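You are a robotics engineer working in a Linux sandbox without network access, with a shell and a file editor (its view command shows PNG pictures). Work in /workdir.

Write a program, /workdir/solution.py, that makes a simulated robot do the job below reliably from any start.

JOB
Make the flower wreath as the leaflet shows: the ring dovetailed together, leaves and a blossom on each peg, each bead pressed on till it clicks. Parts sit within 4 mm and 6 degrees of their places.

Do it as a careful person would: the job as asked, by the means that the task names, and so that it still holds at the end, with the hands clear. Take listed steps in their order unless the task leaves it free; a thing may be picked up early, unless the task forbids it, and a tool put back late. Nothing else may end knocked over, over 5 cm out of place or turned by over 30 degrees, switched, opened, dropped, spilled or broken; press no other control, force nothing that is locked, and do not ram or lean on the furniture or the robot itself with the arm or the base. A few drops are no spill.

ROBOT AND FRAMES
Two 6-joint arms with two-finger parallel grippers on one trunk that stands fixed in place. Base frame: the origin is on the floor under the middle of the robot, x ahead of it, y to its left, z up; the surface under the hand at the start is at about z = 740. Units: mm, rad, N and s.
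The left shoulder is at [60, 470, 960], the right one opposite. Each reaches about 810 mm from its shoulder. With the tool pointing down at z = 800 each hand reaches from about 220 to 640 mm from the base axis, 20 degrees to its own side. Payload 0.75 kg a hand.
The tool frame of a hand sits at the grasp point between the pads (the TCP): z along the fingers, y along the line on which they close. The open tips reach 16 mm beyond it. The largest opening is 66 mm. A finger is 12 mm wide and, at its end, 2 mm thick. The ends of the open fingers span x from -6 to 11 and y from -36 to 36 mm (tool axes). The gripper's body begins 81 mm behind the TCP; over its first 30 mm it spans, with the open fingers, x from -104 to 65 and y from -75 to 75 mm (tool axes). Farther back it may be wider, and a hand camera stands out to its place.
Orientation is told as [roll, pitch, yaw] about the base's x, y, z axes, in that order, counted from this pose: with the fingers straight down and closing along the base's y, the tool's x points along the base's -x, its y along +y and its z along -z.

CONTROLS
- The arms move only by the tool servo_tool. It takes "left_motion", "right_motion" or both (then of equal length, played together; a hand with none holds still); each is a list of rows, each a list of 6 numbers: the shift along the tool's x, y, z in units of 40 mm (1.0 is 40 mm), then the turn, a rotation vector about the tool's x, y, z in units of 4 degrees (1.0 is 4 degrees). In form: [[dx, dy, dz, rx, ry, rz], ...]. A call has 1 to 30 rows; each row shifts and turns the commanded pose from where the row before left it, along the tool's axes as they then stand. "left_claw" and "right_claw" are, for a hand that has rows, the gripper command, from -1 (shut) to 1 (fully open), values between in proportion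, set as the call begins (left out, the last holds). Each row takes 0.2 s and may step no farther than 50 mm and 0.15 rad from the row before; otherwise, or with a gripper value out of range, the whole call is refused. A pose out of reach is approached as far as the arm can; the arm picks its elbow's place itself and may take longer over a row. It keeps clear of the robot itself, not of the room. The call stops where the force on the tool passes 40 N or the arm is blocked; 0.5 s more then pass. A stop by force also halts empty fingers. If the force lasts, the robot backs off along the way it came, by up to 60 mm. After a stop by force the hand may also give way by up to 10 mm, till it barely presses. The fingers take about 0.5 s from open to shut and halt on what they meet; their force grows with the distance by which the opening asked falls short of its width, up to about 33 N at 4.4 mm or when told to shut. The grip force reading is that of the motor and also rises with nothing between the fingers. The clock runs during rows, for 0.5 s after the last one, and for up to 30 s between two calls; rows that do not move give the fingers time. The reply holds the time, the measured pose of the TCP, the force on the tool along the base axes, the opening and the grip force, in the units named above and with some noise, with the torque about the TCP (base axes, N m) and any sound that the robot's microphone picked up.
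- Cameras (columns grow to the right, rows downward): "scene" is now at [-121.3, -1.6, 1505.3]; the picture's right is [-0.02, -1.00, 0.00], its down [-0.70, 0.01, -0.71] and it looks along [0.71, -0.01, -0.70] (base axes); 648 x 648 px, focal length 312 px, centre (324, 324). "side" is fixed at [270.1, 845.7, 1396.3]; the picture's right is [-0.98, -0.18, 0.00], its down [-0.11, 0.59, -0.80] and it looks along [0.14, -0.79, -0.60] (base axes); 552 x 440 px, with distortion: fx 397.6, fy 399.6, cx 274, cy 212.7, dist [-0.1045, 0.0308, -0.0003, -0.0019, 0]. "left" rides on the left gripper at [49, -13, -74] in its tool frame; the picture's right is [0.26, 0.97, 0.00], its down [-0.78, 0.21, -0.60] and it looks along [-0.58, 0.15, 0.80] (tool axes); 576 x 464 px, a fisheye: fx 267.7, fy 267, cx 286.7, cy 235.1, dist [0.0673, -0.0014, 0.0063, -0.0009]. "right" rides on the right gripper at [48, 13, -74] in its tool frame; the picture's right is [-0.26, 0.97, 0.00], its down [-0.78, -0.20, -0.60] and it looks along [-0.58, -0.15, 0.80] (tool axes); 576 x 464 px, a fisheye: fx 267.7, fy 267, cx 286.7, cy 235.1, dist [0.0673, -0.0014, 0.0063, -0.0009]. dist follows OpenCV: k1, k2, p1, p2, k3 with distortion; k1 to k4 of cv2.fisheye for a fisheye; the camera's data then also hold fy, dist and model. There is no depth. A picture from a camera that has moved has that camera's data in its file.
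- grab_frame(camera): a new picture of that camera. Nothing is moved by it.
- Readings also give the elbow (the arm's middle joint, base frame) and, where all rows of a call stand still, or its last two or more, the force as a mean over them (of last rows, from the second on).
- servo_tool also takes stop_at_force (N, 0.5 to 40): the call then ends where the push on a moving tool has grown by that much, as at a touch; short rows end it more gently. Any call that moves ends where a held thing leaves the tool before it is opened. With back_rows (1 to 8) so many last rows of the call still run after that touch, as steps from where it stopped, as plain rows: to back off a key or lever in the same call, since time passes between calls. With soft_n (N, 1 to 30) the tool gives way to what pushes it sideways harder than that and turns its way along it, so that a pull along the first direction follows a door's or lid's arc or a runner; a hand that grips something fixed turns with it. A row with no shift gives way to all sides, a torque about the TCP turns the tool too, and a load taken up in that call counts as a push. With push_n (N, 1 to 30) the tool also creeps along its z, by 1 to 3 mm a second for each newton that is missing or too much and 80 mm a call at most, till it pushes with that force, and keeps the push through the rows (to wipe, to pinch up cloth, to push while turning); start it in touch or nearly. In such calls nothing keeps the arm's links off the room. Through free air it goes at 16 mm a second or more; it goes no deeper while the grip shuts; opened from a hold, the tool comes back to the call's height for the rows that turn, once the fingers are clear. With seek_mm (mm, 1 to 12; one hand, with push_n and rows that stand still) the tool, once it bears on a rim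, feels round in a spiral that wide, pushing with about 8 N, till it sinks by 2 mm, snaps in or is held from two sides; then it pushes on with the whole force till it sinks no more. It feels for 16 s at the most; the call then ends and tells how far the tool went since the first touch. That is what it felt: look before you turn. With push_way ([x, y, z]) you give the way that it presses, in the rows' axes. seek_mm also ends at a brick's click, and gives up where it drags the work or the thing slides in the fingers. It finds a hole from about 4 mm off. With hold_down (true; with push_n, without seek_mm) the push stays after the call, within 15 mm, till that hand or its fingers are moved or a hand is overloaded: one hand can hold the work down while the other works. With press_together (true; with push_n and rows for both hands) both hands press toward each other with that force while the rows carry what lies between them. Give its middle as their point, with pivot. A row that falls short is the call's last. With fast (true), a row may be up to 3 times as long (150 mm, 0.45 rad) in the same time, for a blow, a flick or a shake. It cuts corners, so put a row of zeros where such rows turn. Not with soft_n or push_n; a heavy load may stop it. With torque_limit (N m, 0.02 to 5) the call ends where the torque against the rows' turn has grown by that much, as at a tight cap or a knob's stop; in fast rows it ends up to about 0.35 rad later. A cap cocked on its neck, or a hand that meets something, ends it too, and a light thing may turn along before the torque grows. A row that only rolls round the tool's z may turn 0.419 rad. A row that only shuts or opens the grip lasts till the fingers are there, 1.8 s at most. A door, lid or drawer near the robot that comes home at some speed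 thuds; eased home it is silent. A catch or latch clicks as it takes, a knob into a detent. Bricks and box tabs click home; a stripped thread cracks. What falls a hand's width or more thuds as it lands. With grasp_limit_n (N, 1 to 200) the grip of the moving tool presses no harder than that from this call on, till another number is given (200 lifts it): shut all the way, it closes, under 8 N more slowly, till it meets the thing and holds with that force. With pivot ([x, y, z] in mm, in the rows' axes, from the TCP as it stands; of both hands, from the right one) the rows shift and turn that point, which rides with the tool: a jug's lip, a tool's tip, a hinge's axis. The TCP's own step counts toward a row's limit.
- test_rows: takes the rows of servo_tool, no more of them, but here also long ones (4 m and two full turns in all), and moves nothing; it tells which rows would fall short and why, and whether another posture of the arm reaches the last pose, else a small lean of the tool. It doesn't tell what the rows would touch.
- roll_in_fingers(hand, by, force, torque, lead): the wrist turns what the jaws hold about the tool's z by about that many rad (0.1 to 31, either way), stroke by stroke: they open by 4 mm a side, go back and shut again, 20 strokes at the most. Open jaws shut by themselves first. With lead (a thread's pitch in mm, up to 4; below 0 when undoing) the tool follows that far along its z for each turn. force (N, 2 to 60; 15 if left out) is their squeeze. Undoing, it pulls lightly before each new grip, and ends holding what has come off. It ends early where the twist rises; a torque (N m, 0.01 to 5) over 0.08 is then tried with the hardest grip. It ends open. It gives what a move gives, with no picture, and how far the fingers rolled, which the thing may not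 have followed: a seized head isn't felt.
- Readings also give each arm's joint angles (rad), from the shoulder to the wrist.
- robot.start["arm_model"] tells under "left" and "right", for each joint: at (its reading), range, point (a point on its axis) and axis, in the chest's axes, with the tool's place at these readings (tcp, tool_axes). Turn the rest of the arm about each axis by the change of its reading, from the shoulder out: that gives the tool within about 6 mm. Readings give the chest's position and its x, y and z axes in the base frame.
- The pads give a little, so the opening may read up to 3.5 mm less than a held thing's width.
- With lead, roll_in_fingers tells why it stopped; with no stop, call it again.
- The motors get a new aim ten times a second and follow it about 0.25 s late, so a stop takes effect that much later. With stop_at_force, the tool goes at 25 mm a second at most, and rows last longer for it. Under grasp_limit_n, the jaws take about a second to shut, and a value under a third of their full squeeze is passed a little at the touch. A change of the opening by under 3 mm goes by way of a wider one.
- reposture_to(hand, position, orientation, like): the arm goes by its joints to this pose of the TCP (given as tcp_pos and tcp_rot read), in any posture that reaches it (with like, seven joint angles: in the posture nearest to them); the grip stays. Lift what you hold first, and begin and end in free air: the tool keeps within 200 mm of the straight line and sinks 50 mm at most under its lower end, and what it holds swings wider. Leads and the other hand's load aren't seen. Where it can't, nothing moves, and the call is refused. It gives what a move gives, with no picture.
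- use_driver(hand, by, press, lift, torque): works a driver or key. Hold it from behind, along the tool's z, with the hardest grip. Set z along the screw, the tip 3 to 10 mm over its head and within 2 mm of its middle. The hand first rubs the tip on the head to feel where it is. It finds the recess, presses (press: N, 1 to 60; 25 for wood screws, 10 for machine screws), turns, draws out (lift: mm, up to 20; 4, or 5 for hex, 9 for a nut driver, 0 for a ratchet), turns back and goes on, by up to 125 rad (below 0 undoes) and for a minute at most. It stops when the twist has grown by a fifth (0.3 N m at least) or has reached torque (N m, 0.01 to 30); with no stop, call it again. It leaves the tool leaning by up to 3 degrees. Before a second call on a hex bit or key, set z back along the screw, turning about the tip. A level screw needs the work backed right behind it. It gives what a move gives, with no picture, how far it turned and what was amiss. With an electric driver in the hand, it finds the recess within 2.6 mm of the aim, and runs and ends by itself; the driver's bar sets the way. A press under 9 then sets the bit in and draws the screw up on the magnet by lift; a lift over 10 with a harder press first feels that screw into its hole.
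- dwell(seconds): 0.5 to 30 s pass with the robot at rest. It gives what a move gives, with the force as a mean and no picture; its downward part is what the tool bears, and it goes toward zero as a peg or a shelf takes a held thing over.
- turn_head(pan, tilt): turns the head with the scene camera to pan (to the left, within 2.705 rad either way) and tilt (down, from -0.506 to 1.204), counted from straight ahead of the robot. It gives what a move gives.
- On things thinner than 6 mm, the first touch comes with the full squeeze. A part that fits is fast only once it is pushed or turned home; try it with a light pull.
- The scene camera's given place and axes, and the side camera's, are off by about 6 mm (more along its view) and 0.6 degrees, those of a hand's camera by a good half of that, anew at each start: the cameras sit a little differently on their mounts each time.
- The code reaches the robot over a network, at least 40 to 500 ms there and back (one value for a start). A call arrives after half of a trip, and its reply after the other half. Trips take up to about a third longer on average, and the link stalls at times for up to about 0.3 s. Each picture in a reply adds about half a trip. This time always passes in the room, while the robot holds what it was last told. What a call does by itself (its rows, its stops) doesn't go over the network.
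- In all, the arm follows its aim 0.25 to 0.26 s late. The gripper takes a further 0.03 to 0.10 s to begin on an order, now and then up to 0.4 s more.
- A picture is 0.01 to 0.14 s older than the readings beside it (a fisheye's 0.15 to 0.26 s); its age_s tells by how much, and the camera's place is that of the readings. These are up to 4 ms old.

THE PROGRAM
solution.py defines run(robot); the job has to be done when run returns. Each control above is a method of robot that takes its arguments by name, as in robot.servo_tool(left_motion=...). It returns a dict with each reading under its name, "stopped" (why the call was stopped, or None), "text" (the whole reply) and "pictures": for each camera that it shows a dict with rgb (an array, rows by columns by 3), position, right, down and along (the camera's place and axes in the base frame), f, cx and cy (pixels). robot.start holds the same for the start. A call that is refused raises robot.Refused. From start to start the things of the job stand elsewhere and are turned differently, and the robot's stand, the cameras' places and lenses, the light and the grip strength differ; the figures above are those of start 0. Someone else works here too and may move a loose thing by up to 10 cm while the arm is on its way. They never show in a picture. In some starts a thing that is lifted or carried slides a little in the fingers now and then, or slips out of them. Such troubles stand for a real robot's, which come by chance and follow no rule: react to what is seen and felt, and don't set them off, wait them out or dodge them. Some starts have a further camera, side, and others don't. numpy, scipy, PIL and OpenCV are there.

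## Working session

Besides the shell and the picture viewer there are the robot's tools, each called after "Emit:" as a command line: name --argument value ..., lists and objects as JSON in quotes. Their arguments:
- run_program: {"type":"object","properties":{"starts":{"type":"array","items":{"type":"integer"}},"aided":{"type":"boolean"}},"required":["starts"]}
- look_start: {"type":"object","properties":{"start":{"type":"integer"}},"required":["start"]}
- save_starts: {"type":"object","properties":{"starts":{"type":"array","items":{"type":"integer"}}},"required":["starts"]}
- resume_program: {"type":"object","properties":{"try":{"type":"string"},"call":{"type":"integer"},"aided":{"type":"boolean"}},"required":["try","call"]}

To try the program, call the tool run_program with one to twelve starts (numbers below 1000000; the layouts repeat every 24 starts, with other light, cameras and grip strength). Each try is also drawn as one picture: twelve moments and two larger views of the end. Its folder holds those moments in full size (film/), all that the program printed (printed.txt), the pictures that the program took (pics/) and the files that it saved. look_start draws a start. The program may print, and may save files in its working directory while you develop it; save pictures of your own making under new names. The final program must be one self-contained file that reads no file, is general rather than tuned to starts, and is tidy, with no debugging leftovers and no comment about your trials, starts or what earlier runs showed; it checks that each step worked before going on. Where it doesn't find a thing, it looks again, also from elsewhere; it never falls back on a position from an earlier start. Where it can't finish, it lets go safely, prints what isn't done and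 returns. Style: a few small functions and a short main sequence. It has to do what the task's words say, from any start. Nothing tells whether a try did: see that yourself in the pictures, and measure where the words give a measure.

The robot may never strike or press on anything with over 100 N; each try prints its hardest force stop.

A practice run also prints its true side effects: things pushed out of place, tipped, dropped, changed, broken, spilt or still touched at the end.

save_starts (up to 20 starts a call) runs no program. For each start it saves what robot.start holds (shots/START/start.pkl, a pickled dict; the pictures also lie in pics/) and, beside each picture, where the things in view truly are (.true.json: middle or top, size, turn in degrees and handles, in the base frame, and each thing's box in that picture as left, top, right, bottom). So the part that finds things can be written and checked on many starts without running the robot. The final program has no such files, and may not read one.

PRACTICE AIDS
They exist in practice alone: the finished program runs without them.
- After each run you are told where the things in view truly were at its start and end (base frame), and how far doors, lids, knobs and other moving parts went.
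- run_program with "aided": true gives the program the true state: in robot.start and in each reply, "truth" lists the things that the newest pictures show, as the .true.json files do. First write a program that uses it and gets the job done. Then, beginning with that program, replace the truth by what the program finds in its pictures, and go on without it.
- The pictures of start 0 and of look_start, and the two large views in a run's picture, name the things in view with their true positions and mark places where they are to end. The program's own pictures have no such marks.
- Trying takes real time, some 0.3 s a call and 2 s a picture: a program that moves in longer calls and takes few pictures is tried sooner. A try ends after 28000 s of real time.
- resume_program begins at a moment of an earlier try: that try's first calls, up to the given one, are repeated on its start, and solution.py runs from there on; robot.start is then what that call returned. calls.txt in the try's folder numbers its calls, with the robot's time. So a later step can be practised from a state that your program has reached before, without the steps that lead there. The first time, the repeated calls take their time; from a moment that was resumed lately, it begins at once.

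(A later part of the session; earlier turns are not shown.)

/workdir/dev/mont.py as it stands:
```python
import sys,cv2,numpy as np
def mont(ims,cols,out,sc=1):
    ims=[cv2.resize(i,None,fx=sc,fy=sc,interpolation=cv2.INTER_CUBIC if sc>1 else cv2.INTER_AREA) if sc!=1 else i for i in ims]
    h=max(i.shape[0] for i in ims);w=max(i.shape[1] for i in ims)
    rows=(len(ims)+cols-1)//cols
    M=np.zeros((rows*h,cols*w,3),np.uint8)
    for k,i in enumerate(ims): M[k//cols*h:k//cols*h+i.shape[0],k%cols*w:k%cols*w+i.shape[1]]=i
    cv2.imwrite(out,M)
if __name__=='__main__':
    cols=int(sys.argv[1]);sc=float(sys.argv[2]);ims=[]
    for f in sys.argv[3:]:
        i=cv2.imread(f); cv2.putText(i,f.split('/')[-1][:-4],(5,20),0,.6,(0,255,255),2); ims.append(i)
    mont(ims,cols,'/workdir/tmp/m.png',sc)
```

View /workdir/tmp/m.png

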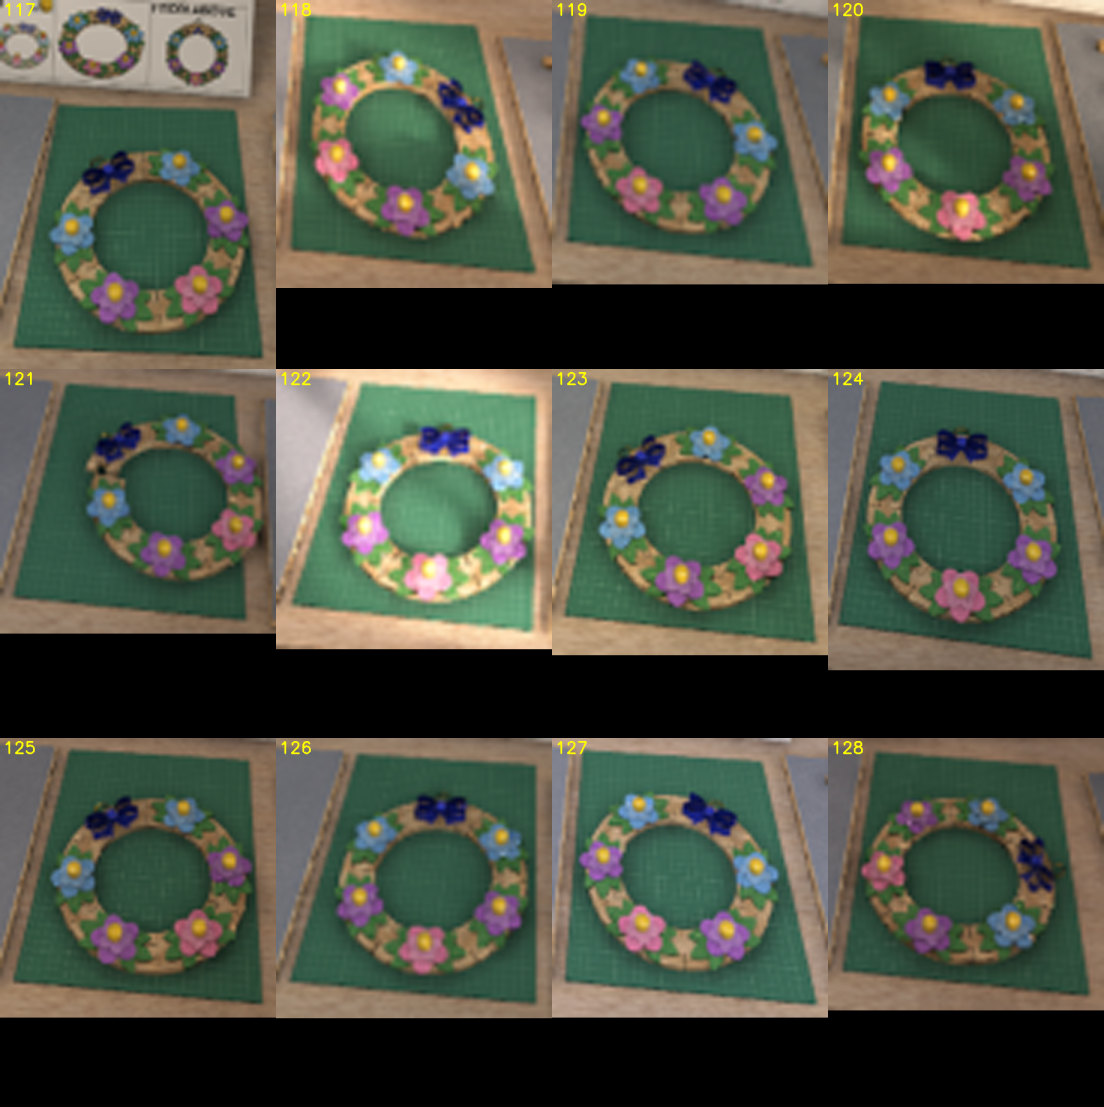

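```bash
cd /workdir && cmp solution.py tmp/solution30.py && echo same && wc -l solution.py && ls && ls src dev | head -100
```

```text
same
2200 solution.py
dev
log.txt
pics
runs
shots
solution.py
src
start0
tmp
dev:
a.py
b.py
base0.py
beads.json
beads.py
beadset.py
bench.py
build.py
cam.py
debug.py
e1.py
edges.py
endfit.py
ends.py
ends30.txt
ends31.txt
err.py
exp_fric.py
exp_ik.py
fake.py
fitbead.py
fitfinger.py
fitfric.py
fitik.py
fitseg.py
flip.py
gap.py
ikdata.py
kin.py
lastfilm.py
lastpics.py
lg.sh
mkres.py
mont.py
mv.py
mv2.py
nsim.py
ov.sh
pecks.py
plot.py
rel.sh
release.py
replay.py
resume.py
rp.py
see.py
shapes0.py
short.py
skew.py
sol.py
sub.py
t1.py
t2.py
t3.py
t4.py
t_bead.py
t_bead2.py
t_bgrip.py
t_body.py
t_close.py
t_disc.py
t_drop.py
t_f.py
t_f2.py
t_f3.py
t_face.py
t_flip.py
t_fric.py
t_gone.py
t_grip.py
t_grip2.py
t_hue.py
t_lean.py
t_lean2.py
t_lean3.py
t_reach.py
t_reg.py
t_ring.py
t_seam.py
t_share.py
t_start.py
t_survey.py
t_why.py
t_x.py
tilts.py
twist.py
vis0.py
yawerr.py

src:
a_geometry.py
b_parts.py
c_vision.py
d_arms.py
e_world.py
f_plan.py
g_skills.py
h_main.py
```

```bash
cd /workdir && cat dev/lastfilm.py; ls -d */ ; ls -d */*031* 2>/dev/null | head -20
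```

```text
import sys,glob,cv2,numpy as np
from mont import mont
ims=[]
for d in sorted(glob.glob('/workdir/runs/%03d_*'%int(sys.argv[1]))):
    i=cv2.imread(sorted(glob.glob(d+'/film/*.png'))[-1]);b,g,r=np.float32(i).transpose(2,0,1)
    m=np.uint8((g>1.25*r)&(g>1.05*b)&(g>40));n,_,st,c=cv2.connectedComponentsWithStats(cv2.dilate(m,np.ones((9,9))));k=1+st[1:,-1].argmax();x,y,w,h=st[k,:4]
    j=cv2.resize(i[y:y+h,x:x+w],None,fx=460/w,fy=460/w,interpolation=cv2.INTER_CUBIC);cv2.putText(j,d[-3:],(5,25),0,.9,(0,255,255),2);ims.append(j)
print(i.shape);mont(ims,4,'/workdir/tmp/m.png')
dev/
pics/
runs/
shots/
src/
start0/
tmp/
runs/031_start117
runs/031_start118
runs/031_start119
runs/031_start120
runs/031_start121
runs/031_start122
runs/031_start123
runs/031_start124
runs/031_start125
runs/031_start126
runs/031_start127
runs/031_start128
```

```bash
cd /workdir && cat runs/031_start121/printed.txt; ls runs/031_start121; ls runs/031_start121/pics | wc -l; wc -l runs/031_start121/calls.txt; cat src/h_main.py
```

```text
Mishap: the segment does not go in.
Mishap: the bow does not show where it was.
Mishap: the right arm stopped: stopped in row 4 (right hand): the held thing left the tool; the commanded pose is now the measured one.
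Mishap: the grasp of the purple failed.
Mishap: the purple lies otherwise than planned.
Mishap: the bead lies otherwise than planned.
Not done: the bow at place 0, counted round the ring from the bow.
calls.txt
film
film.png
pics
printed.txt
solution.py
508
1136 runs/031_start121/calls.txt
# ------------------------------------------------------------------------------ the job

PATIENCE = 900  # seconds without progress


def leads(world, last):
    """Gives places to look for lacking parts: the last known, what the head sees, then all over the table."""
    yield from last
    make_way(world, None)
    view = world.head.view()
    world.hide_leaflet(view)
    yield from (T[:3, 3] for _, T in world.sightings(view, *PARTS_AREA))
    sweep = at_height(grid((-150, -400), (210, 680), 180) + world.boards[0].at[:2], TABLE)
    yield from sweep.transpose(1, 0, 2).reshape(-1, 3)[::-1]


def gather(world, kinds, last=()):
    """Looks about until no part of these kinds is lacking, or all places are tried."""
    places = enumerate(leads(world, last))
    while world.lacking() & set(kinds) and (place := next(places, None)):
        turn, at = place
        world.look(inspect(world, at, 110, -np.sign(at[1]) * (0.5, 2.2, -1)[turn % 3]))


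def is_still_there(world, thing):
    """Looks for a thing at the ring from up to three sides. What is locked in counts unless it is plainly gone."""
    gone = 0
    for heading in (0, 1.5, -1.5):
        world.lost.discard(thing)
        if thing in world.look(inspect(world, at_height(thing.at[:2], TABLE), 100, heading), thing):
            return True
        gone += thing in world.lost
    return world.is_locked(thing) and gone < 2


def find_again(world, thing):
    """Seeks a thing that did not show where it was thought to be."""
    at_ring = any(norm(segment.at - thing.at) < RING + 10 for segment in world.ring().values())
    if at_ring and is_still_there(world, thing):
        return
    strike_off(world, thing)
    world.parts.remove(thing)
    gather(world, [thing.kind], [at_height(thing.at[:2], TABLE)] * 3)
    for found in world.of_kind(thing.kind):
        found.failures += thing.failures * (norm(found.at - thing.at) < 15)


def find_lost(world):
    for thing in list(world.lost):
        if thing in world.lost and thing in world.parts:
            find_again(world, thing)
        world.lost.discard(thing)


def strike_off(world, thing):
    """The thing, and what sits on it, no longer counts as a part of the wreath."""
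    for (kind, k), part in list(world.wreath.items())[::-1]:
        if thing in world.stack(k) and LAYERS[kind] >= LAYERS[thing.kind]:
            del world.wreath[kind, k]


def recover(world):
    """Gets the hands free and clear after a mishap, and finds what has gone astray. What is on a peg stays there."""
    for arm in world.arms:
        if arm.held and arm.opening < 0.55 * arm.grasp_width - 1.9:
            world.lost.add(arm.held)
            world.detach(arm)
            arm.grip(arm.opening + 2 * FINGER_GAP)
        if arm.held and (arm.held.clicked or is_threaded(world, arm.held)):
            let_go(world, arm, arm.held.pose)
        if not arm.parked:
            travel(world, arm, arm.hand())
            arm.reposture(arm.joints_for(raised(arm.hand(), 15)))
        if arm.held:
            set_down(world, arm, nearest_spot(world, arm))
    find_lost(world)


def attempt(action, world, *arguments):
    """Tells whether the action went through. After a mishap it makes ready for another try."""
    for turn in range(5):
        try:
            recover(world) if turn else action(world, *arguments)
            return turn == 0
        except Trouble as trouble:
            print(f"Mishap: {trouble}.")
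    return False


def check_wreath(world):
    """Has a fresh look at parts that seem to have left their places, and strikes off those that have."""
    for (_, k), thing in list(world.wreath.items())[::-1]:
        if thing in world.stack(k) and not (world.is_locked(thing) or thing.stubborn or in_place(world, thing, k)):
            world.unsettle(thing, NUDGE)
            world.expect(inspect(world, thing.at, 70), thing)
            if not in_place(world, thing, k):
                strike_off(world, thing)


def review(world):
    """Looks the whole wreath over from two sides."""
    for side in (1, -1):
        world.jolt()
        beside_middle = apply(world.ring()[0].T, HUB) + (0, 60 * side, 0)
        world.look(inspect(world, beside_middle, 90, -side * pi / 2, world.arms[0]))
    find_lost(world)
    check_wreath(world)
    if not steps_left(world) and world.ring()[0].nudges < 2:
        true_up(world, world.ring()[0])


def true_up(world, bow):
    """The work on the pegs pushes the ring about. If the bow has come to lie askew in it, it is turned back."""
    world.level(bow, MAT)
    move = direct_moves(world, bow, [bow.T])[0]
    if move.cost > 30:
        return
    make_way(world, move.arm)
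    travel(world, move.arm, bow.T @ move.grasp, 66)
    world.flex(1.5)
    if bow in world.look(move.arm, bow) and abs(skew := skew_of(world, bow)) > SKEW:
        bow.nudges += 1
        swivel(world, move, np.clip(skew, -0.03, 0.03))
        review(world)


def straighten(world, thing, k):
    """Turns and lowers a part that is on its peg, but awry. Lifting it off might take the segment along."""
    thing.nudges += 1
    seat = nearest_seat(world.ring(), thing, k)
    jammed = thing.kind == "leaf" and misfit(thing, seat)[2] > 0.3
    handle(world, direct_moves(world, thing, [seat], exact=True)[0], settle, k, lift=5 * jammed)


def open_places(world, kind, bow):
    """About where the parts of this kind that are still loose will go, by number."""
    bow = world.wreath["bow", 0].T if ("bow", 0) in world.wreath else bow
    return {k: bow @ round_ring(k * pi / 3) @ SEATS[kind] for k in PLACES[kind] if (kind, k) not in world.wreath}


def advance(world, kind, k, bow):
    """Does the next thing toward getting a part of this kind into place number k."""
    ring, things = world.ring(), [thing for thing in world.loose() if thing.kind == kind]
    for thing in things:
        on_peg = LAYERS[kind] > 0 and misfit(thing, ring[k].T)[0] < 3.5
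        if in_place(world, thing, k) or on_peg and thing.stubborn:
            world.join(thing, k)
            return check_wreath(world)
        if on_peg and not thing.upset:
            return straighten(world, thing, k)
    if all(thing.doubtful for thing in things):
        gather(world, [kind])
        for thing in things:
            thing.failures -= 2 * (kind in world.lacking())
        return
    goal = seat_of(ring, kind, k) if k or {1, 5} & set(ring) else bow
    blockers = in_the_way(world, kind, goal, world.loose())
    thing = choose(world, things, [goal] + [T for j, T in open_places(world, kind, bow).items() if j != k], blockers)
    first = next((other for other in blockers if other is not thing), thing)
    if first.kind == "bead" and not first.misfits and not first.inspected:
        first.inspected = True
        return world.expect(inspect(world, first.at, 50), first)
    if first is not thing:
        goals = list(open_places(world, first.kind, bow).values()) or [goal]
        return lay_down(world, move_aside(world, first, goals, for_long=True))
    move = direct_moves(world, thing, [goal])[0]
    if thing.upset or move.cost > DETOUR * (1 + thing.detours):
        thing.detours += not thing.upset
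        return lay_down(world, move_aside(world, thing, [goal]))
    if goal is bow:
        return lay_down(world, move)
    if len(ring) == 5 and k not in ring:
        world.flex(1.5)
        world.look(inspect(world, goal[:3, 3], 60, yaw_of(goal), move.arm), ring[(k - 1) % 6], ring[(k + 1) % 6])
    if LAYERS[kind] == 0:
        return handle(world, move, dovetail, k)
    return handle(world, move, thread, k, SEATS[kind] @ inv(goal) @ move.goal)


def steps_left(world, last=5):
    """The places that are still empty, in the leaflet's order. The ring is closed at number last."""
    steps = [("bow", 0)] + [("segment", k) for k in (*range(1, last), *range(5, last - 1, -1))]
    steps += [(kind, k) for layer in (["leaf"] * 5, BLOSSOM_ORDER, ["bead"] * 5) for k, kind in enumerate(layer, 1)]
    return [step for step in steps if step not in world.wreath]


def look_round(world):
    """Finds the boards with the head and the parts with the hands."""
    if not world.fixtures:
        make_way(world, None)
        if not any(world.survey(pan, tilt) for pan, tilt in ((0.1, 0.5), (0.1, 0.8), (-0.2, 0.65))):
            raise Trouble("the head does not see the mat")
    for arm in world.arms[::-1]:
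        get_bearings(world, arm)
    find_lost(world)
    gather(world, SETS)
    world.mark_stands()


def build(world):
    """Works through the leaflet's steps until a last look finds all in place, or the work gets no farther."""
    bow, last = plan_ring(world)
    tries, fewest, deadline = collections.Counter(), np.inf, np.inf
    while (steps := steps_left(world, last)) and tries[steps[0]] < 20:
        if len(steps) < fewest:
            fewest, deadline = len(steps), world.clock + PATIENCE
        if world.clock > deadline:
            break
        tries[steps[0]] += 1
        attempt(advance, world, *steps[0], bow)
        attempt(find_lost, world)
        if not steps_left(world):
            attempt(review, world)


def report(world):
    awry = [(kind, k) for (kind, k), thing in world.wreath.items() if not in_place(world, thing, k)]
    for kind, k in steps_left(world) + awry:
        print(f"Not done: the {kind} at place {k}, counted round the ring from the bow.")


def run(robot):
    world = World(robot)
    if any(attempt(look_round, world) for _ in range(3)):
        build(world)
    attempt(recover, world)
    attempt(make_way, world, None)
    report(world)
```

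```bash
cd /workdir && wc -l src/*; cat src/g_skills.py | head -420
```

```text
   109 src/a_geometry.py
   162 src/b_parts.py
   292 src/c_vision.py
   267 src/d_arms.py
   494 src/e_world.py
   289 src/f_plan.py
   345 src/g_skills.py
   228 src/h_main.py
  2186 total
# ----------------------------------------------------------------------------- handling

CARRY_HEIGHT = TABLE + 62
ORIGIN = np.zeros((1, 3))

# A segment's dovetail or peg for the held thing. seat(height) is the thing's pose when its points are that
# far over their places, entry the height at which they go in, and tolerance how well they must be aimed.
Fitting = collections.namedtuple("Fitting", "segment seat points entry tolerance")


def headroom(world, arm, hand):
    """How far hand and load are above the height at which they pass over everything."""
    points = hand_points(60)
    if arm.held:
        points = np.vstack([points, apply(arm.held.T, at_height(arm.held.solids[0].rim, 0))])
    points = apply(hand, points)
    room = (points[:, 2] - CARRY_HEIGHT).min()
    for leaflet in world.of_kind("leaflet"):
        local = apply(inv(leaflet.T), points)
        room = min(room, (2 * local[:, 2] - 30 + 4 * np.maximum(0, abs(local[:, 1]) - 235)).min())
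    return room


def travel(world, arm, hand, opening=None):
    """Goes up, over everything, and down to this pose or as near over it as is safe."""
    lack = -headroom(world, arm, arm.hand())
    start = arm.joints_for(raised(arm.hand(), max(0, lack)))
    end = np.clip(arm.joints_for(raised(hand, max(0, -headroom(world, arm, hand)))), *LIMITS)
    path = list(np.linspace(arm.q, start, 2 + int(lack / 20))[1:]) if lack > 5 else []
    for q in np.linspace(start, end, 2 + int(norm((end - start) * (14, 12, 10, 6, 8, 8))))[1:]:
        for _ in range(2):
            q[1] += min(0, headroom(world, arm, arm.hand(q))) / norm(chain(q)[:2, 3])
        path.append(q)
    arm.follow(path, opening, rest=3)


def park(world, arm):
    """Takes the arm out to its own side, clear of the other arm and of the head's view."""
    if not arm.parked:
        hand = pose((330, 620 * arm.sign, 990)) @ DOWN
        if arm.hand()[2, 3] < 950:
            travel(world, arm, hand, 66)
        arm.reposture(arm.joints_for(hand))
        arm.parked = True


def make_way(world, arm):
    for other in world.arms:
        if other is not arm:
            park(world, other)


def viewpoint(arm, at, distance, heading):
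    """A hand pose that shows the point well, turned as near to the heading as the arm allows."""
    turns = list(itertools.product(np.arange(-pi, pi, pi / 12), (-0.6, -0.3, 0, 0.3, 0.6, 0.9)))
    hands = np.array([pose(at, (heading + yaw) * UP) @ about("y", lean) for yaw, lean in turns])
    hands = hands @ DOWN @ pose((0.25 * distance - 20, 0, -distance))
    costs = arm.strain(hands) + [abs(yaw) + abs(lean - 0.15) + 8 * max(0, -lean) for yaw, lean in turns]
    if costs.min() < 30:
        return hands[costs.argmin()]
    return viewpoint(arm, 0.9 * at + 0.1 * np.array([450, 350 * arm.sign, TABLE]), distance, heading)


def inspect(world, at, distance, heading=0.0, arm=None):
    """Brings the camera of this arm, or else of the nearer one, over a point. Gives that arm."""
    arm = arm or min(world.arms, key=lambda arm: norm(at - arm.shoulder[:3, 3]) + 100 * arm.parked)
    make_way(world, arm)
    travel(world, arm, viewpoint(arm, at, distance, heading), 66)
    return arm


def get_bearings(world, arm):
    """Looks over the arm's side of the table, which also shows the errors of its readings."""
    mat, tray = world.of_kind("mat")[0], max(world.of_kind("tray"), key=lambda tray: arm.sign * tray.at[1])
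    for heading in (0, 0.6, -0.6):
        inspect(world, apply(tray.T, (-20, -110 * arm.sign, 10)), 210, heading, arm)
        if world.anchor(arm):
            break
    else:
        raise Trouble(f"the {arm.side} camera shows nothing known")
    for board, at, heading in ((tray, (-60, 110), 1.5), (tray, (110, 100), 0.3), (tray, (110, -90), -1.5),
                               (mat, (90, 40), -0.7), (mat, (-70, 30), -2)):
        world.look(inspect(world, apply(board.T, (at[0], at[1] * arm.sign, 10)), 120, heading * arm.sign, arm))


def offset(T, goal, points=ORIGIN):
    """How far these points of a body at T lie beside and above their places at the goal."""
    off = apply(T, points) - apply(goal, points)
    return norm(off[:, :2], axis=1).max(), off[:, 2].mean()


def line_up(arm, hand, tolerance, points=ORIGIN, free=True):
    """Comes down toward the pose in small steps, until the points are within the tolerance sideways."""
    lead = np.zeros(3)
    for turn in range(9):
        beside, above = offset(arm.hand(), hand, points)
        if beside < tolerance * (1 + turn / 12) and -1.5 < above < 2.5:
            break
        if turn > 1 or turn and not free:
            lead += 0.5 * (apply(hand, points) - apply(arm.hand(), points)).mean(0).clip(-2, 2) * (1, 1, 0)
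        arm.glide(pose(lead) @ raised(hand, 0.4 * above if above > -1.5 else 2), pace=6, rest=1, free=free)
    return pose(lead)


def sink(arm, hand, slack=0.6, press=3):
    """Lowers the hand to the pose, aiming up to press mm deeper if it stays short. Gives the height left."""
    for extra in np.arange(0, press + 0.1, 1.5):
        arm.glide(raised(hand, -extra), pace=8, free=False)
        if offset(arm.hand(), hand)[1] < slack:
            break
    return offset(arm.hand(), hand)[1]


def grasp(world, move):
    """Closes the fingers on the thing. For felt that lies flat, they first go down to the ground."""
    _, arm, thing, hold, width, _ = move
    if not np.isfinite(move.cost):
        raise Trouble(f"no hand can get at a {thing.kind}")
    planned, gape = thing.T @ hold, width + 2 * FINGER_GAP

    def confirm():
        world.expect(arm, thing)
        if norm(step_to(planned, thing.T @ hold) * np.repeat([1, max(thing.size, 20)], 3)) > 8:
            raise Trouble(f"the {thing.kind} lies otherwise than planned")

    make_way(world, arm)
    travel(world, arm, planned, 66)
    confirm()
    arm.glide(raised(thing.T @ hold, 20), opening=max(gape, 40))
    confirm()
    arm.glide(raised(thing.T @ hold, 12), opening=gape, rest=0)
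    line_up(arm, raised(thing.T @ hold, 6), 1.5)
    thin = thing.kind in SYMMETRY and thing.at[2] < world.ground(thing.at[None])[0] + 3
    if sink(arm, thing.T @ hold, -1.5 if thin else -0.2 if thing.kind == "bead" else 0.6) < 2.5:
        arm.grip(0)
        if 0.65 * width - 2.5 < arm.opening < width + 4:
            arm.grasp_width = width
            return
        arm.grip(gape)
    world.shake([thing], SHOVE / 10)
    raise Trouble(f"the grasp of the {thing.kind} failed")


def handle(world, move, put, *place, lift=25):
    """Takes hold of a thing and puts it in a place. It counts against the thing if that does not go through."""
    move.thing.failures += 1
    grasp(world, move)
    world.attach(move.thing, move.arm)
    if lift:
        move.arm.glide(raised(move.arm.hand(), lift), pace=8, rest=0)
    put(world, move.arm, *place)
    move.thing.failures -= 1


def release(arm):
    """Opens the fingers a little and draws the hand up."""
    arm.grip(arm.grasp_width + 2 * FINGER_GAP + 1)
    arm.glide(raised(arm.hand(), 30), pace=10, rest=0)
    arm.glide(raised(arm.hand(), 20), opening=66)


def let_go(world, arm, goal):
    """Stops pressing, releases the held thing and looks how it has come to rest."""
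    thing = arm.held
    arm.relax()
    world.jolt()
    world.detach(arm)
    world.shake([thing], spread(1.5, 2, 3, 3))
    release(arm)
    world.expect(arm, thing)
    if thing.kind != "bead" and abs(thing.at[2] - goal[2, 3]) < 2.2 and tilt_of(thing.T) < 0.04:
        world.level(thing, goal[2, 3])


def hover(world, arm, fitting, ahead=0.0):
    """Carries the held thing to a little over the fitting.

    It measures on the way, first from so many mm farther toward the camera's side.
    """
    thing, (segment, seat, points, entry, _) = arm.held, fitting
    hand = aim(arm, seat(entry + 9), points)
    travel(world, arm, pose(ahead * hand[:3, 0] * (1, 1, 0)) @ hand)
    world.shake([thing], spread(0.5, 0.5, 1, 1))
    seen = world.expect(arm, thing)
    if not arm.reaches(aim(arm, seat(0), points)):
        raise Trouble(f"the {thing.kind} is held so that its place is out of reach")
    arm.glide(aim(arm, seat(entry + 9), points))
    if (seen | world.look(arm, thing)).isdisjoint(world.wreath.values()):
        world.miss(segment)


def set_down(world, arm, goal):
    """Puts the held thing on a free spot."""
    thing, planned = arm.held, goal @ inv(arm.held.T)
    travel(world, arm, planned)
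    world.look(arm, thing)
    hand = goal @ inv(thing.T) if arm.reaches(goal @ inv(thing.T)) else planned
    arm.glide(raised(hand, 12), rest=0)
    line_up(arm, raised(hand, 5), 2.5)
    sink(arm, hand, 1)
    let_go(world, arm, goal)


def tip_over(world, arm, goal):
    """Lets go of the held blossom as it leans on its edge, and looks where it has come to lie."""
    thing, hand = arm.held, goal @ inv(arm.held.T)
    travel(world, arm, hand)
    arm.glide(hand)
    world.detach(arm)
    thing.T = pose((*goal[:2, 3] - 20 * goal[:2, 2], world.ground(goal[None, :3, 3])[0]))
    world.shake([thing], 2 * SHOVE)
    arm.grip(66)
    world.expect(inspect(world, thing.at, 90, arm=arm), thing)


def lay_down(world, move):
    handle(world, move, tip_over if move.thing.face_down else set_down, move.goal)


def aim(arm, goal, points):
    """The hand's pose that brings the held thing to the goal. To spare the arm it may lean about these points."""
    swings, middle = np.arange(-0.1, 0.105, 0.01), apply(arm.held.T, points).mean(0)
    hands = goal @ inv(arm.held.T) @ np.array([pose(middle, (0, swing, 0)) for swing in swings]) @ pose(-middle)
    return hands[np.argmin(arm.strain(hands).clip(0, 25) + (swings / 0.03) ** 2)]


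def rise(arm, hand, points):
    """Lifts the hand off what it touches, up to about this pose."""
    for extra in (1, 3, 5):
        arm.glide(raised(hand, extra), free=False)
        if offset(arm.hand(), hand, points)[1] > -1.5:
            break


def peck(world, arm, fitting, dither, hinges):
    """One try at getting the held thing into the fitting, while it stays in the hinges. A miss is lifted clear."""
    (segment, seat, points, entry, tolerance), thing = fitting, arm.held

    def look():
        for hinge in hinges:
            world.drag(arm, hinge.segment, segment)
        world.look(arm, thing)

    lead = line_up(arm, dither @ aim(arm, seat(entry + 3), points), tolerance, apply(thing.T, points), not hinges)
    for depth, lead in ((3.5, lead @ dither), (5, pose())):
        sink(arm, lead @ aim(arm, seat(entry - depth), points), 1.3, 1.5)
        world.jolt()
        look()
        if engaged(thing, fitting):
            return
        beside, above = offset(thing.pose, seat(0), points)
        if above > entry - 0.8 or beside > 4:
            break
    rise(arm, aim(arm, seat(entry + 4.5), points), apply(thing.T, points))
    look()


def engaged(thing, fitting):
    beside, above = offset(thing.pose, fitting.seat(0), fitting.points)
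    return thing.clicked or above < fitting.entry - 2.2 and beside < 4


def engage(world, arm, fittings):
    """Gets the held thing into all of the fittings, trying round about their measured places."""
    thing, tries = arm.held, [0] * len(fittings)
    while not all(made := [engaged(thing, fitting) for fitting in fittings]):
        j = made.index(False)
        _, seat, points, entry, tolerance = fittings[j]
        if tries[j] == 10 or not arm.reaches(aim(arm, seat(entry), points)):
            world.lost |= {segment for segment in world.ring().values() if norm(segment.at - thing.at) < 120}
            raise Trouble(f"the {thing.kind} does not go in")
        dither = polar(tolerance * np.sqrt(max(0, tries[j] - 1) / 2), 2.4 * tries[j])
        peck(world, arm, fittings[j], pose((*dither, 0)), list(itertools.compress(fittings, made)))
        tries[j] += 1


def dovetail(world, arm, k):
    """Drops a segment into the joints of its neighbours.

    The joint behind the fingers comes first. It serves as a hinge while the one before the camera is made.
    """
    thing, ring = arm.held, world.ring()
    ahead = {way: apply(thing.T, joint(way))[:, 0].mean() for way in (-1, 1) if (k + way) % 6 in ring}

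    def seat(way, height):
        hinged = apply(thing.pose, joint(-way))[:, 2].mean() < MAT + 6.8
        other_end = height if len(ahead) == 1 else min(2, height) if hinged else height + 6.5
        asked, middle = flat(ring[(k + way) % 6].T @ round_ring(-way * pi / 3), MAT + height), joint(way).mean(0)
        return asked @ pose(middle, (way * (height - other_end) / RING, 0, 0)) @ pose(-middle)

    fittings = [Fitting(ring[(k + way) % 6], functools.partial(seat, way), joint(way), 9, 0.5)
                for way in sorted(ahead, key=ahead.get)]
    hover(world, arm, fittings[0], np.clip(max(ahead.values()) - 15, 0, 30))
    engage(world, arm, fittings)
    sink(arm, aim(arm, gap_in(ring, k), ORIGIN), 1.5)
    let_go(world, arm, gap_in(ring, k))


def swivel(world, move, angle):
    """Turns a segment of the closed ring within the play of its joints. Lifting it would take the ring along."""
    arm, at = move.arm, move.thing.at
    grasp(world, move)
    try:
        arm.glide(pose(at, angle * UP) @ pose(-at) @ arm.hand(), free=False)
    finally:
        world.flex(1.5)
        release(arm)


def thread(world, arm, k, spin):
    """Slips a leaf spray, a blossom or a bead over peg number k."""
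    segment, entry = world.ring()[k], PEG_TOP - 1 - spin[2, 3] - arm.held.solids[0].low
    peg = Fitting(segment, lambda height: flat(segment.T, MAT + height) @ spin, ORIGIN, entry, 0.9)
    hover(world, arm, peg)
    engage(world, arm, [peg])
    settle(world, arm, k)


def settle(world, arm, k):
    """Takes the held thing down its peg. Felt is let go before the finger tips touch what lies below."""
    thing, below = arm.held, world.stack(k)[-1]
    seat = nearest_seat(world.ring(), thing, k)
    hand = aim(arm, seat, ORIGIN)
    if thing.kind == "bead":
        sink(arm, hand, press=0)
        press_home(world, arm)
    else:
        tips = apply(hand, np.vstack(both_fingers(TIP, arm.opening)))[:, 2].min()
        hand = raised(hand, max(1, below.at[2] + below.solids[0].high + 1.2 - tips))
        if offset(arm.hand(), hand)[1] > 3:
            hand = line_up(arm, raised(hand, 3), 0.8, thing.T[None, :3, 3], free=False) @ hand
        sink(arm, hand, 1.5, 1.5)
    let_go(world, arm, seat)


def press_home(world, arm):
    """Bears down on the held bead, harder and harder, until it clicks."""
    start, lead = arm.joints_for(raised(arm.hand(), -2)), arm.lead_per_newton()
    for force in range(3, 22, 3):
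        arm.follow([start + (force - 1.5) * lead, start + force * lead], free=False)
        if arm.held.clicked:
            return
    arm.relax()
    world.jolt()
    raise Trouble("the bead does not click")
```

```bash
cd /workdir && cat src/f_plan.py
```

```text
# ----------------------------------------------------------------------------- planning

# Where a part can be held: a frame whose x runs from finger to finger, the width there, and a penalty.
HOLDS = {
    "bow": [(raised(round_ring(radians(angle)), 3), 42, abs(angle) / 30) for angle in (-12, 12, -22, 22)],
    "segment": [(raised(round_ring(radians(angle)), 3), 42, abs(angle) / 30) for angle in (0, -11, 11, -22, 22)]
               + [(pose((0, 0, 16), k * pi / 4 * UP), 6, 20) for k in range(4)],
    "leaf": [(about("z", pi / 2), 20.4, 0)] + [(pose((x, 0, 0), pi / 2 * UP), 44.5, 0.7) for x in (-27, 27)],
    "bead": [(pose((0, 0, -2.5), (k + 4) * pi / 8 * UP), 16, 0) for k in range(8)],
}
LEANS = {**{lean: 4 * (lean - 0.15) ** 2 for lean in radians([-42, -32, -22, -11, 0, 11, 21, 30, 37])},
         radians(-46): 10, radians(43): 8}
ROLLS = (0, -0.1, 0.1, -0.22, 0.22, -0.4, 0.4)
FINGER_GAP = 4.5
DETOUR = 9.0
SKEW = 0.011
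Move = collections.namedtuple("Move", "cost arm thing grasp width goal")


def blossom_holds(lean, lying):
    """On its stand a blossom is best held by a petal and the notch opposite.

    Lying flat it may be squeezed out that way, so fingers that lean toward its middle take it by two notches.
    """
    at, penalty = ((-7.6, 0, 0), 2 * (lean < 0)) if abs(lean) > 0.5 else ((-12.5, 0, -1.3), 3)
    holds = [(pose((2.5, 0, lean ** 2 - 1.3)), 50, 6 * lying), (pose(at, pi / 2 * UP), 50, penalty + 5 * (not lying)),
             (pose((5.9, 0, -1.3), pi / 2 * UP), 54, 8 + 6 * lying)]
    return [(spin @ hold, width, penalty) for hold, width, penalty in holds for spin in spins("pink")]


def grasps(thing, T, ground, roll=0.0):
    """All grasps of a thing that lies at T: the hand's poses in its frame, the widths and the penalties.

    The hand leans about the line between the fingers, and rolls so that one of them is the higher.
    What has to be straightened is best held by its middle.
    """
    frame, holds, found = np.eye(4), HOLDS.get(thing.kind), []
    if thing.kind == "bead" and tilt_of(T) > 0.8:
        frame, holds = about("y", -tilt_of(T)), holds[:1] + [(hold, width, 25) for hold, width, _ in holds[1:]]
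    for side, lean in itertools.product((-1, 1), LEANS):
        for hold, width, penalty in holds or blossom_holds(side * lean, T[2, 3] < ground + 6):
            slant, skew = np.sin(lean), abs(roll) * width / 2
            corner = max(hold[2, 3] - 2.5 * abs(slant), min(2, ground - T[2, 3]) + 0.5 + 2 * skew)
            ahead = slant * (7 if corner > -1.6 else 5) * (thing.kind in SYMMETRY)
            tips = pose((-ahead, 0, corner + 5 * abs(slant) - skew - hold[2, 3]), (roll, 0, 0))
            penalty += np.inf if roll and corner > thing.solids[0].high - 1.3 else LEANS[lean] + 30 * abs(roll)
            penalty += (thing.nudges > 0) * norm(hold[:2, 3]) / 8
            found.append((frame @ hold @ about("z", side * pi / 2) @ tips @ about("y", lean) @ DOWN, width, penalty))
    return [np.array(column) for column in zip(*found)]


def hand_points(width):
    """Points on all that the fingers sweep as they shut on this width, and round the gripper's body."""
    finger = np.array([(x, y, -back) for back in (0, 4, 9, 15, 22, 30, 40, 55, 70)
                       for x in np.linspace(-5 - back / 3, 5 + back / 4, 4)
                       for y in (back / 10, FINGER_GAP + 1.7 + 0.45 * back)])
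    body = [(x, y, z) for x, z, half in ((-112, -112, 30), (-90, -114, 30), (-35, -90, 80), (25, -90, 80),
                                         (60, -72, 30), (75, -86, 30)) for y in np.arange(-half, half + 1, 10)]
    return np.vstack(both_fingers(finger, width) + [body])


def clearance(world, points, things):
    """For each row of points, how near it comes to the table or one of the things. Height counts more."""
    room = 3 * (points[..., 2] - TABLE).min(1)
    low, high = points.min(1), points.max(1)
    for thing in things:
        near = norm(np.clip(thing.at, low, high) - thing.at, axis=1) < thing.size + 15
        if near.any():
            local = apply(inv(thing.T), points[near])
            for solid in thing.solids:
                distance = np.maximum(solid.beside(local), 3 * (local[..., 2] - solid.high))
                room[near] = np.minimum(room[near], distance.min(1))
    return room


def effort(world, arm, thing, hands, widths, among=True):
    """What it costs to hold the thing with each of these hand poses; infinite where that cannot be done."""
    shape, hands = hands.shape[:-2], hands.reshape(-1, 4, 4)
    cost, widths = arm.strain(hands), np.broadcast_to(widths, shape).ravel()
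    others = [other for other in world.boards + world.fixtures + world.parts if other is not thing]
    for width in set(widths[np.isfinite(cost)]) if among else ():
        alike = np.flatnonzero(np.isfinite(cost) & (widths == width))
        for some in np.array_split(alike, 1 + len(alike) // 1000):
            room = clearance(world, apply(hands[some], hand_points(width)), others)
            cost[some] += np.where(room > -5, 4 * np.exp(-room.clip(-5) / 1.2) + 30 * (room < -1), np.inf)
    return cost.reshape(shape)


def blindness(world, thing, goals, hands):
    """For each goal and grasp of a segment, how badly the camera would show the joints to be made."""
    costs = np.zeros((len(goals), len(hands)))
    ring = [segment.at for segment in world.ring().values() if thing.solids[0] is BOARD and segment is not thing]
    ahead = {way: apply(inv(hands), joint(way))[..., 0].mean(1) for way in (-1, 1)}
    for cost, goal in zip(costs, goals if ring else ()):
        ways = [way for way in (-1, 1) if norm(ring - (goal @ round_ring(way * pi / 3))[:3, 3], axis=1).min() < 12]
        if len(ways) == 1:
            cost += np.interp(ahead[ways[0]], (-30, -5, 5, 35, 52, 62), (14, 7, 0, 0.5, 4.5, 14))
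        elif ways:
            cost += np.interp(np.maximum(*ahead.values()), (10, 28, 40, 52, 62), (8, 0, 0.5, 2.5, 14))
    return costs


def put_effort(world, arm, thing, turned, hands, widths, among):
    """What it costs to put the thing down, for each goal, each of its like turns and each grasp."""
    return (1.5 * effort(world, arm, thing, raised(turned, 2)[:, :, None] @ hands, widths, among)
            + blindness(world, thing, turned[:, 0], hands)[:, None])


def like_turns(thing, goals):
    """For each goal the poses that are as good."""
    places = np.array([pose(goal[:3, 3]) for goal in goals])[:, None]
    return places @ spins(thing.kind) @ inv(places) @ np.array(goals)[:, None]


def direct_moves(world, thing, goals, among=True, exact=False):
    """For each goal the cheapest way to carry the thing there in one grasp, or, unless exact, to a like turn.

    With among the hand keeps clear of what lies about the goals now. Each failure varies the choice.
    """
    leaves = [leaf for leaf in world.of_kind("leaf") if leaf.at[2] < thing.at[2] - 2]
    ground = world.ground(thing.at[None], leaves)[0]
    hands, (widths, *_), penalties = map(np.array, zip(*(grasps(thing, thing.T, ground, roll) for roll in ROLLS)))
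    penalties += min(thing.failures, 3) * np.random.default_rng(thing.failures).uniform(-1, 1, len(widths))
    picks = [penalties + effort(world, arm, thing, thing.T @ hands, widths) for arm in world.arms]
    turned = like_turns(thing, goals)[:, :1 if exact else None]
    costs = np.full((len(goals), 2, turned.shape[1], len(widths)), np.inf)
    for side, (arm, pick) in enumerate(zip(world.arms, np.min(picks, axis=1))):
        good = np.isfinite(pick)
        if good.any():
            put = put_effort(world, arm, thing, turned, hands[0, good], widths[good], among)
            costs[:, side][..., good] = pick[good] + put
    best = [np.unravel_index(cost.argmin(), cost.shape) for cost in costs]
    return [Move(cost.min(), world.arms[side], thing, hands[picks[side][:, k].argmin(), k], widths[k], goal[spin])
            for cost, goal, (side, spin, k) in zip(costs, turned, best)]


def free_spots(world, thing, for_long=False):
    """Level poses on the mat or a tray with room round the thing; for_long, clear of the ring's place too."""
    places = at_height(grid((326, -400), (660, 600), 22).reshape(-1, 2), TABLE)
    places[:, 2] = world.ground(places) - thing.solids[0].low
    yaws = np.arange(0, 2 * pi / len(spins(thing.kind)) - 0.01, pi / 6)
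    spots = np.array([pose(at, yaw * UP) for at in places for yaw in yaws])
    rim = thing.solids[0].rim[::5]
    points = apply(spots, at_height(np.vstack([disc(24), rim + 12 * unit(rim), rim / 2]), thing.solids[0].low))
    step = world.ground(points) - points[..., 2]
    others = [other for other in world.boards + world.fixtures + world.parts if other is not thing]
    good = (step[:, :16].min(1) > -1) & (step.max(1) < 1) & (points[:, 0, 2] > TABLE + 1)
    if for_long:
        good &= abs(norm(points[..., :2] - world.middle, axis=-1) - RING).min(1) > 38
    return spots[good][clearance(world, points[good] + 5 * UP, others) > 6]


def move_aside(world, thing, goals, for_long=False):
    """The cheapest move to a free spot from which the thing can go on to one of the goals."""
    spots = free_spots(world, thing, for_long)
    if thing.upset:
        return (turn_blossom if thing.face_down else turn_bead)(world, thing, spots[::1 + len(spots) // 40])
    hands, widths, penalties = grasps(thing, np.eye(4), thing.solids[0].low)
    turned = like_turns(thing, goals)
    ends = {arm: penalties + put_effort(world, arm, thing, turned, hands, widths, not for_long).min((0, 1))
            for arm in world.arms}
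    for among in (False, True):
        onward = [(ends[arm] + effort(world, arm, thing, spots[:, None] @ hands, widths, among)).min(1) for arm in ends]
        moves = direct_moves(world, thing, spots, among)
        order = np.argsort(np.min(onward, axis=0).clip(0, 3 * DETOUR) + [move.cost / 2 for move in moves])
        spots = spots[order[:24]]
    return moves[order[0]]


def turn_bead(world, bead, spots):
    """The move that brings a tipped bead as near to upright as one grasp allows."""
    lies = [raised(spots, bead_height(tilt) - bead_height(0)) @ about("y", tilt)
            for tilt in (0.1, 0.3, 0.5, pi / 2, 2) if tilt < tilt_of(bead.T) + 0.3]
    moves = [move for goals in lies for move in direct_moves(world, bead, goals)]
    return min(moves, key=lambda move: move.cost + 15 * tilt_of(move.goal))


def turn_blossom(world, blossom, spots):
    """The move that holds a face-down blossom on edge, well inside the table, leaning so that it falls on its back."""
    goals = [raised(spot, 48) @ about("x", radians(110)) @ about("z", turn)
             for spot in spots for turn in radians(range(18, 360, 36))]
    return min(direct_moves(world, blossom, goals),
               key=lambda move: move.cost + 10 * abs((move.goal @ move.grasp)[2, 1]) + abs(move.goal[0, 3] - 480) / 30)


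def direct_costs(world, things, goals):
    """A table of what it costs to bring each thing to each goal; a detour is the dearest way."""
    return np.reshape([min(move.cost, DETOUR) for thing in things for move in direct_moves(world, thing, goals, False)],
                      (-1, len(goals)))


def choose(world, things, goals, blockers):
    """The one of these like things that should go to the first goal, when the others go to the other goals."""
    costs = direct_costs(world, things, goals)
    costs[:, 0] += [norm(thing.at[:2] - world.middle) / 200 + thing.failures ** 2 - 6 * (thing in blockers) - 1000
                    for thing in things]
    return things[linear_sum_assignment(costs.T)[1][0]]


def nearest_spot(world, arm):
    """A free spot for what the arm holds, which it reaches with little effort."""
    thing = arm.held
    lie = about("y", tilt_of(thing.pose) * (thing.upset and thing.kind == "bead"))
    spots = like_turns(thing, free_spots(world, thing) @ lie).reshape(-1, 4, 4)
    costs = arm.strain(spots @ inv(thing.T)) + norm(spots[:, :3, 3] - thing.at, axis=1) / 100
    some = np.argsort(costs)[:100]
    efforts = effort(world, arm, thing, raised(spots[some], 2) @ inv(thing.T), arm.grasp_width)
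    return spots[some[np.argmin(costs[some] + efforts)]]


def plan_ring(world):
    """The bow's pose that leaves the least awkward work, and the number of the place to fill last."""
    mat = world.of_kind("mat")[0]
    world.middle = apply(mat.T, (-40, np.clip(-mat.at[1], -8, 8), 0))[:2]
    places = [pose((*world.middle, MAT), radians(10 * k) * UP) @ pose((RING, 0, 0)) for k in range(36)]
    total = np.zeros(36)
    for kind in SETS:
        costs = direct_costs(world, world.of_kind(kind), [place @ SEATS[kind] for place in places])
        for turn in range(36):
            table = costs[:, (turn + 6 * np.array(PLACES[kind])) % 36]
            total[turn] += table[linear_sum_assignment(table)].sum()
    bow = places[total.argmin()]
    hands, _, penalties = grasps(Thing("segment", pose()), pose(), 0)
    return bow, min(PLACES["segment"], key=lambda k: (
        penalties + world.arms[0].strain(bow @ round_ring(k * pi / 3) @ hands)).min())


def gap_in(ring, k):
    """The pose that the neighbours ask of segment number k."""
    poses = [ring[(k + way) % 6].T @ round_ring(-way * pi / 3) for way in (-1, 1) if (k + way) % 6 in ring]
    return flat(stepped(poses[0], step_to(poses[0], poses[-1]) / 2), MAT)


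def seat_of(ring, kind, k):
    """The pose that the ring asks of the part of this kind at place number k."""
    return gap_in(ring, k) if LAYERS[kind] == 0 else flat(ring[k].T, MAT) @ SEATS[kind]


def nearest_seat(ring, thing, k):
    """Of the like turns of the thing's seat at place number k, the one nearest to how it lies."""
    seats = seat_of(ring, thing.kind, k) @ spins(thing.kind)
    return seats[np.argmax(seats[:, :3, 0] @ thing.pose[:3, 0])]


def misfit(thing, seat):
    """How far the thing lies beside the seat and above it, and how far it is turned from it."""
    off, period = inv(seat) @ thing.pose, 2 * pi / len(spins(thing.kind))
    return norm(off[:2, 3]), off[2, 3], abs((yaw_of(off) + period / 2) % period - period / 2)


def sits(thing, seat):
    """Whether the thing rests in this place, and a bead only once it has clicked."""
    beside, above, twist = misfit(thing, seat)
    if thing.kind == "bead":
        return thing.clicked and beside < 30
    level = tilt_of(thing.pose) < 0.09 and (LAYERS[thing.kind] or abs(thing.pose[2, 1]) < 0.045)
    return beside < 3.5 and abs(above) < 2.9 and twist < 0.08 and level and not thing.face_down


def in_place(world, thing, k):
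    """Whether the thing sits where it belongs at place number k. The bow alone just lies level on the ring's line."""
    ring = world.ring()
    if LAYERS[thing.kind]:
        return sits(thing, seat_of(ring, thing.kind, k))
    beside = [j % 6 for j in (k - 1, k + 1) if j % 6 in ring]
    if thing.kind == "bow" and not beside:
        return sits(thing, flat(thing.T, MAT)) and norm(apply(thing.T, HUB)[:2] - world.middle) < 20
    joined = [sits(thing, gap_in({j: ring[j]}, k)) for j in beside]
    return any(joined) and (k in ring or all(joined))


def skew_of(world, bow):
    """How far the bow should turn so that the pegs lie nearest to the places that it gives them."""
    places, pegs = np.array([(round_ring(k * pi / 3)[:3, 3], apply(inv(flat(bow.pose, MAT)), segment.at))
                             for k, segment in world.ring().items()]).transpose(1, 0, 2)
    return np.cross(places, pegs)[:, 2].sum() / (places ** 2).sum()


def is_threaded(world, thing):
    """Whether a peg of the ring reaches through this leaf spray or blossom."""
    misfits = [misfit(thing, segment.T) for segment in world.ring().values()]
    return thing.kind in SYMMETRY and any(beside < 6 and above < PEG_TOP - 3 for beside, above, _ in misfits)


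def in_the_way(world, kind, goal, things):
    """Those of the things that lie on this place or where the fingers need room."""
    solid = SHAPES[kind][0]
    points = apply(flat(goal, MAT), at_height(np.vstack([solid.widened(10), solid.rim, solid.rim / 2]), 2))[None]
    return [thing for thing in things if clearance(world, points, [thing])[0] < 7]
```

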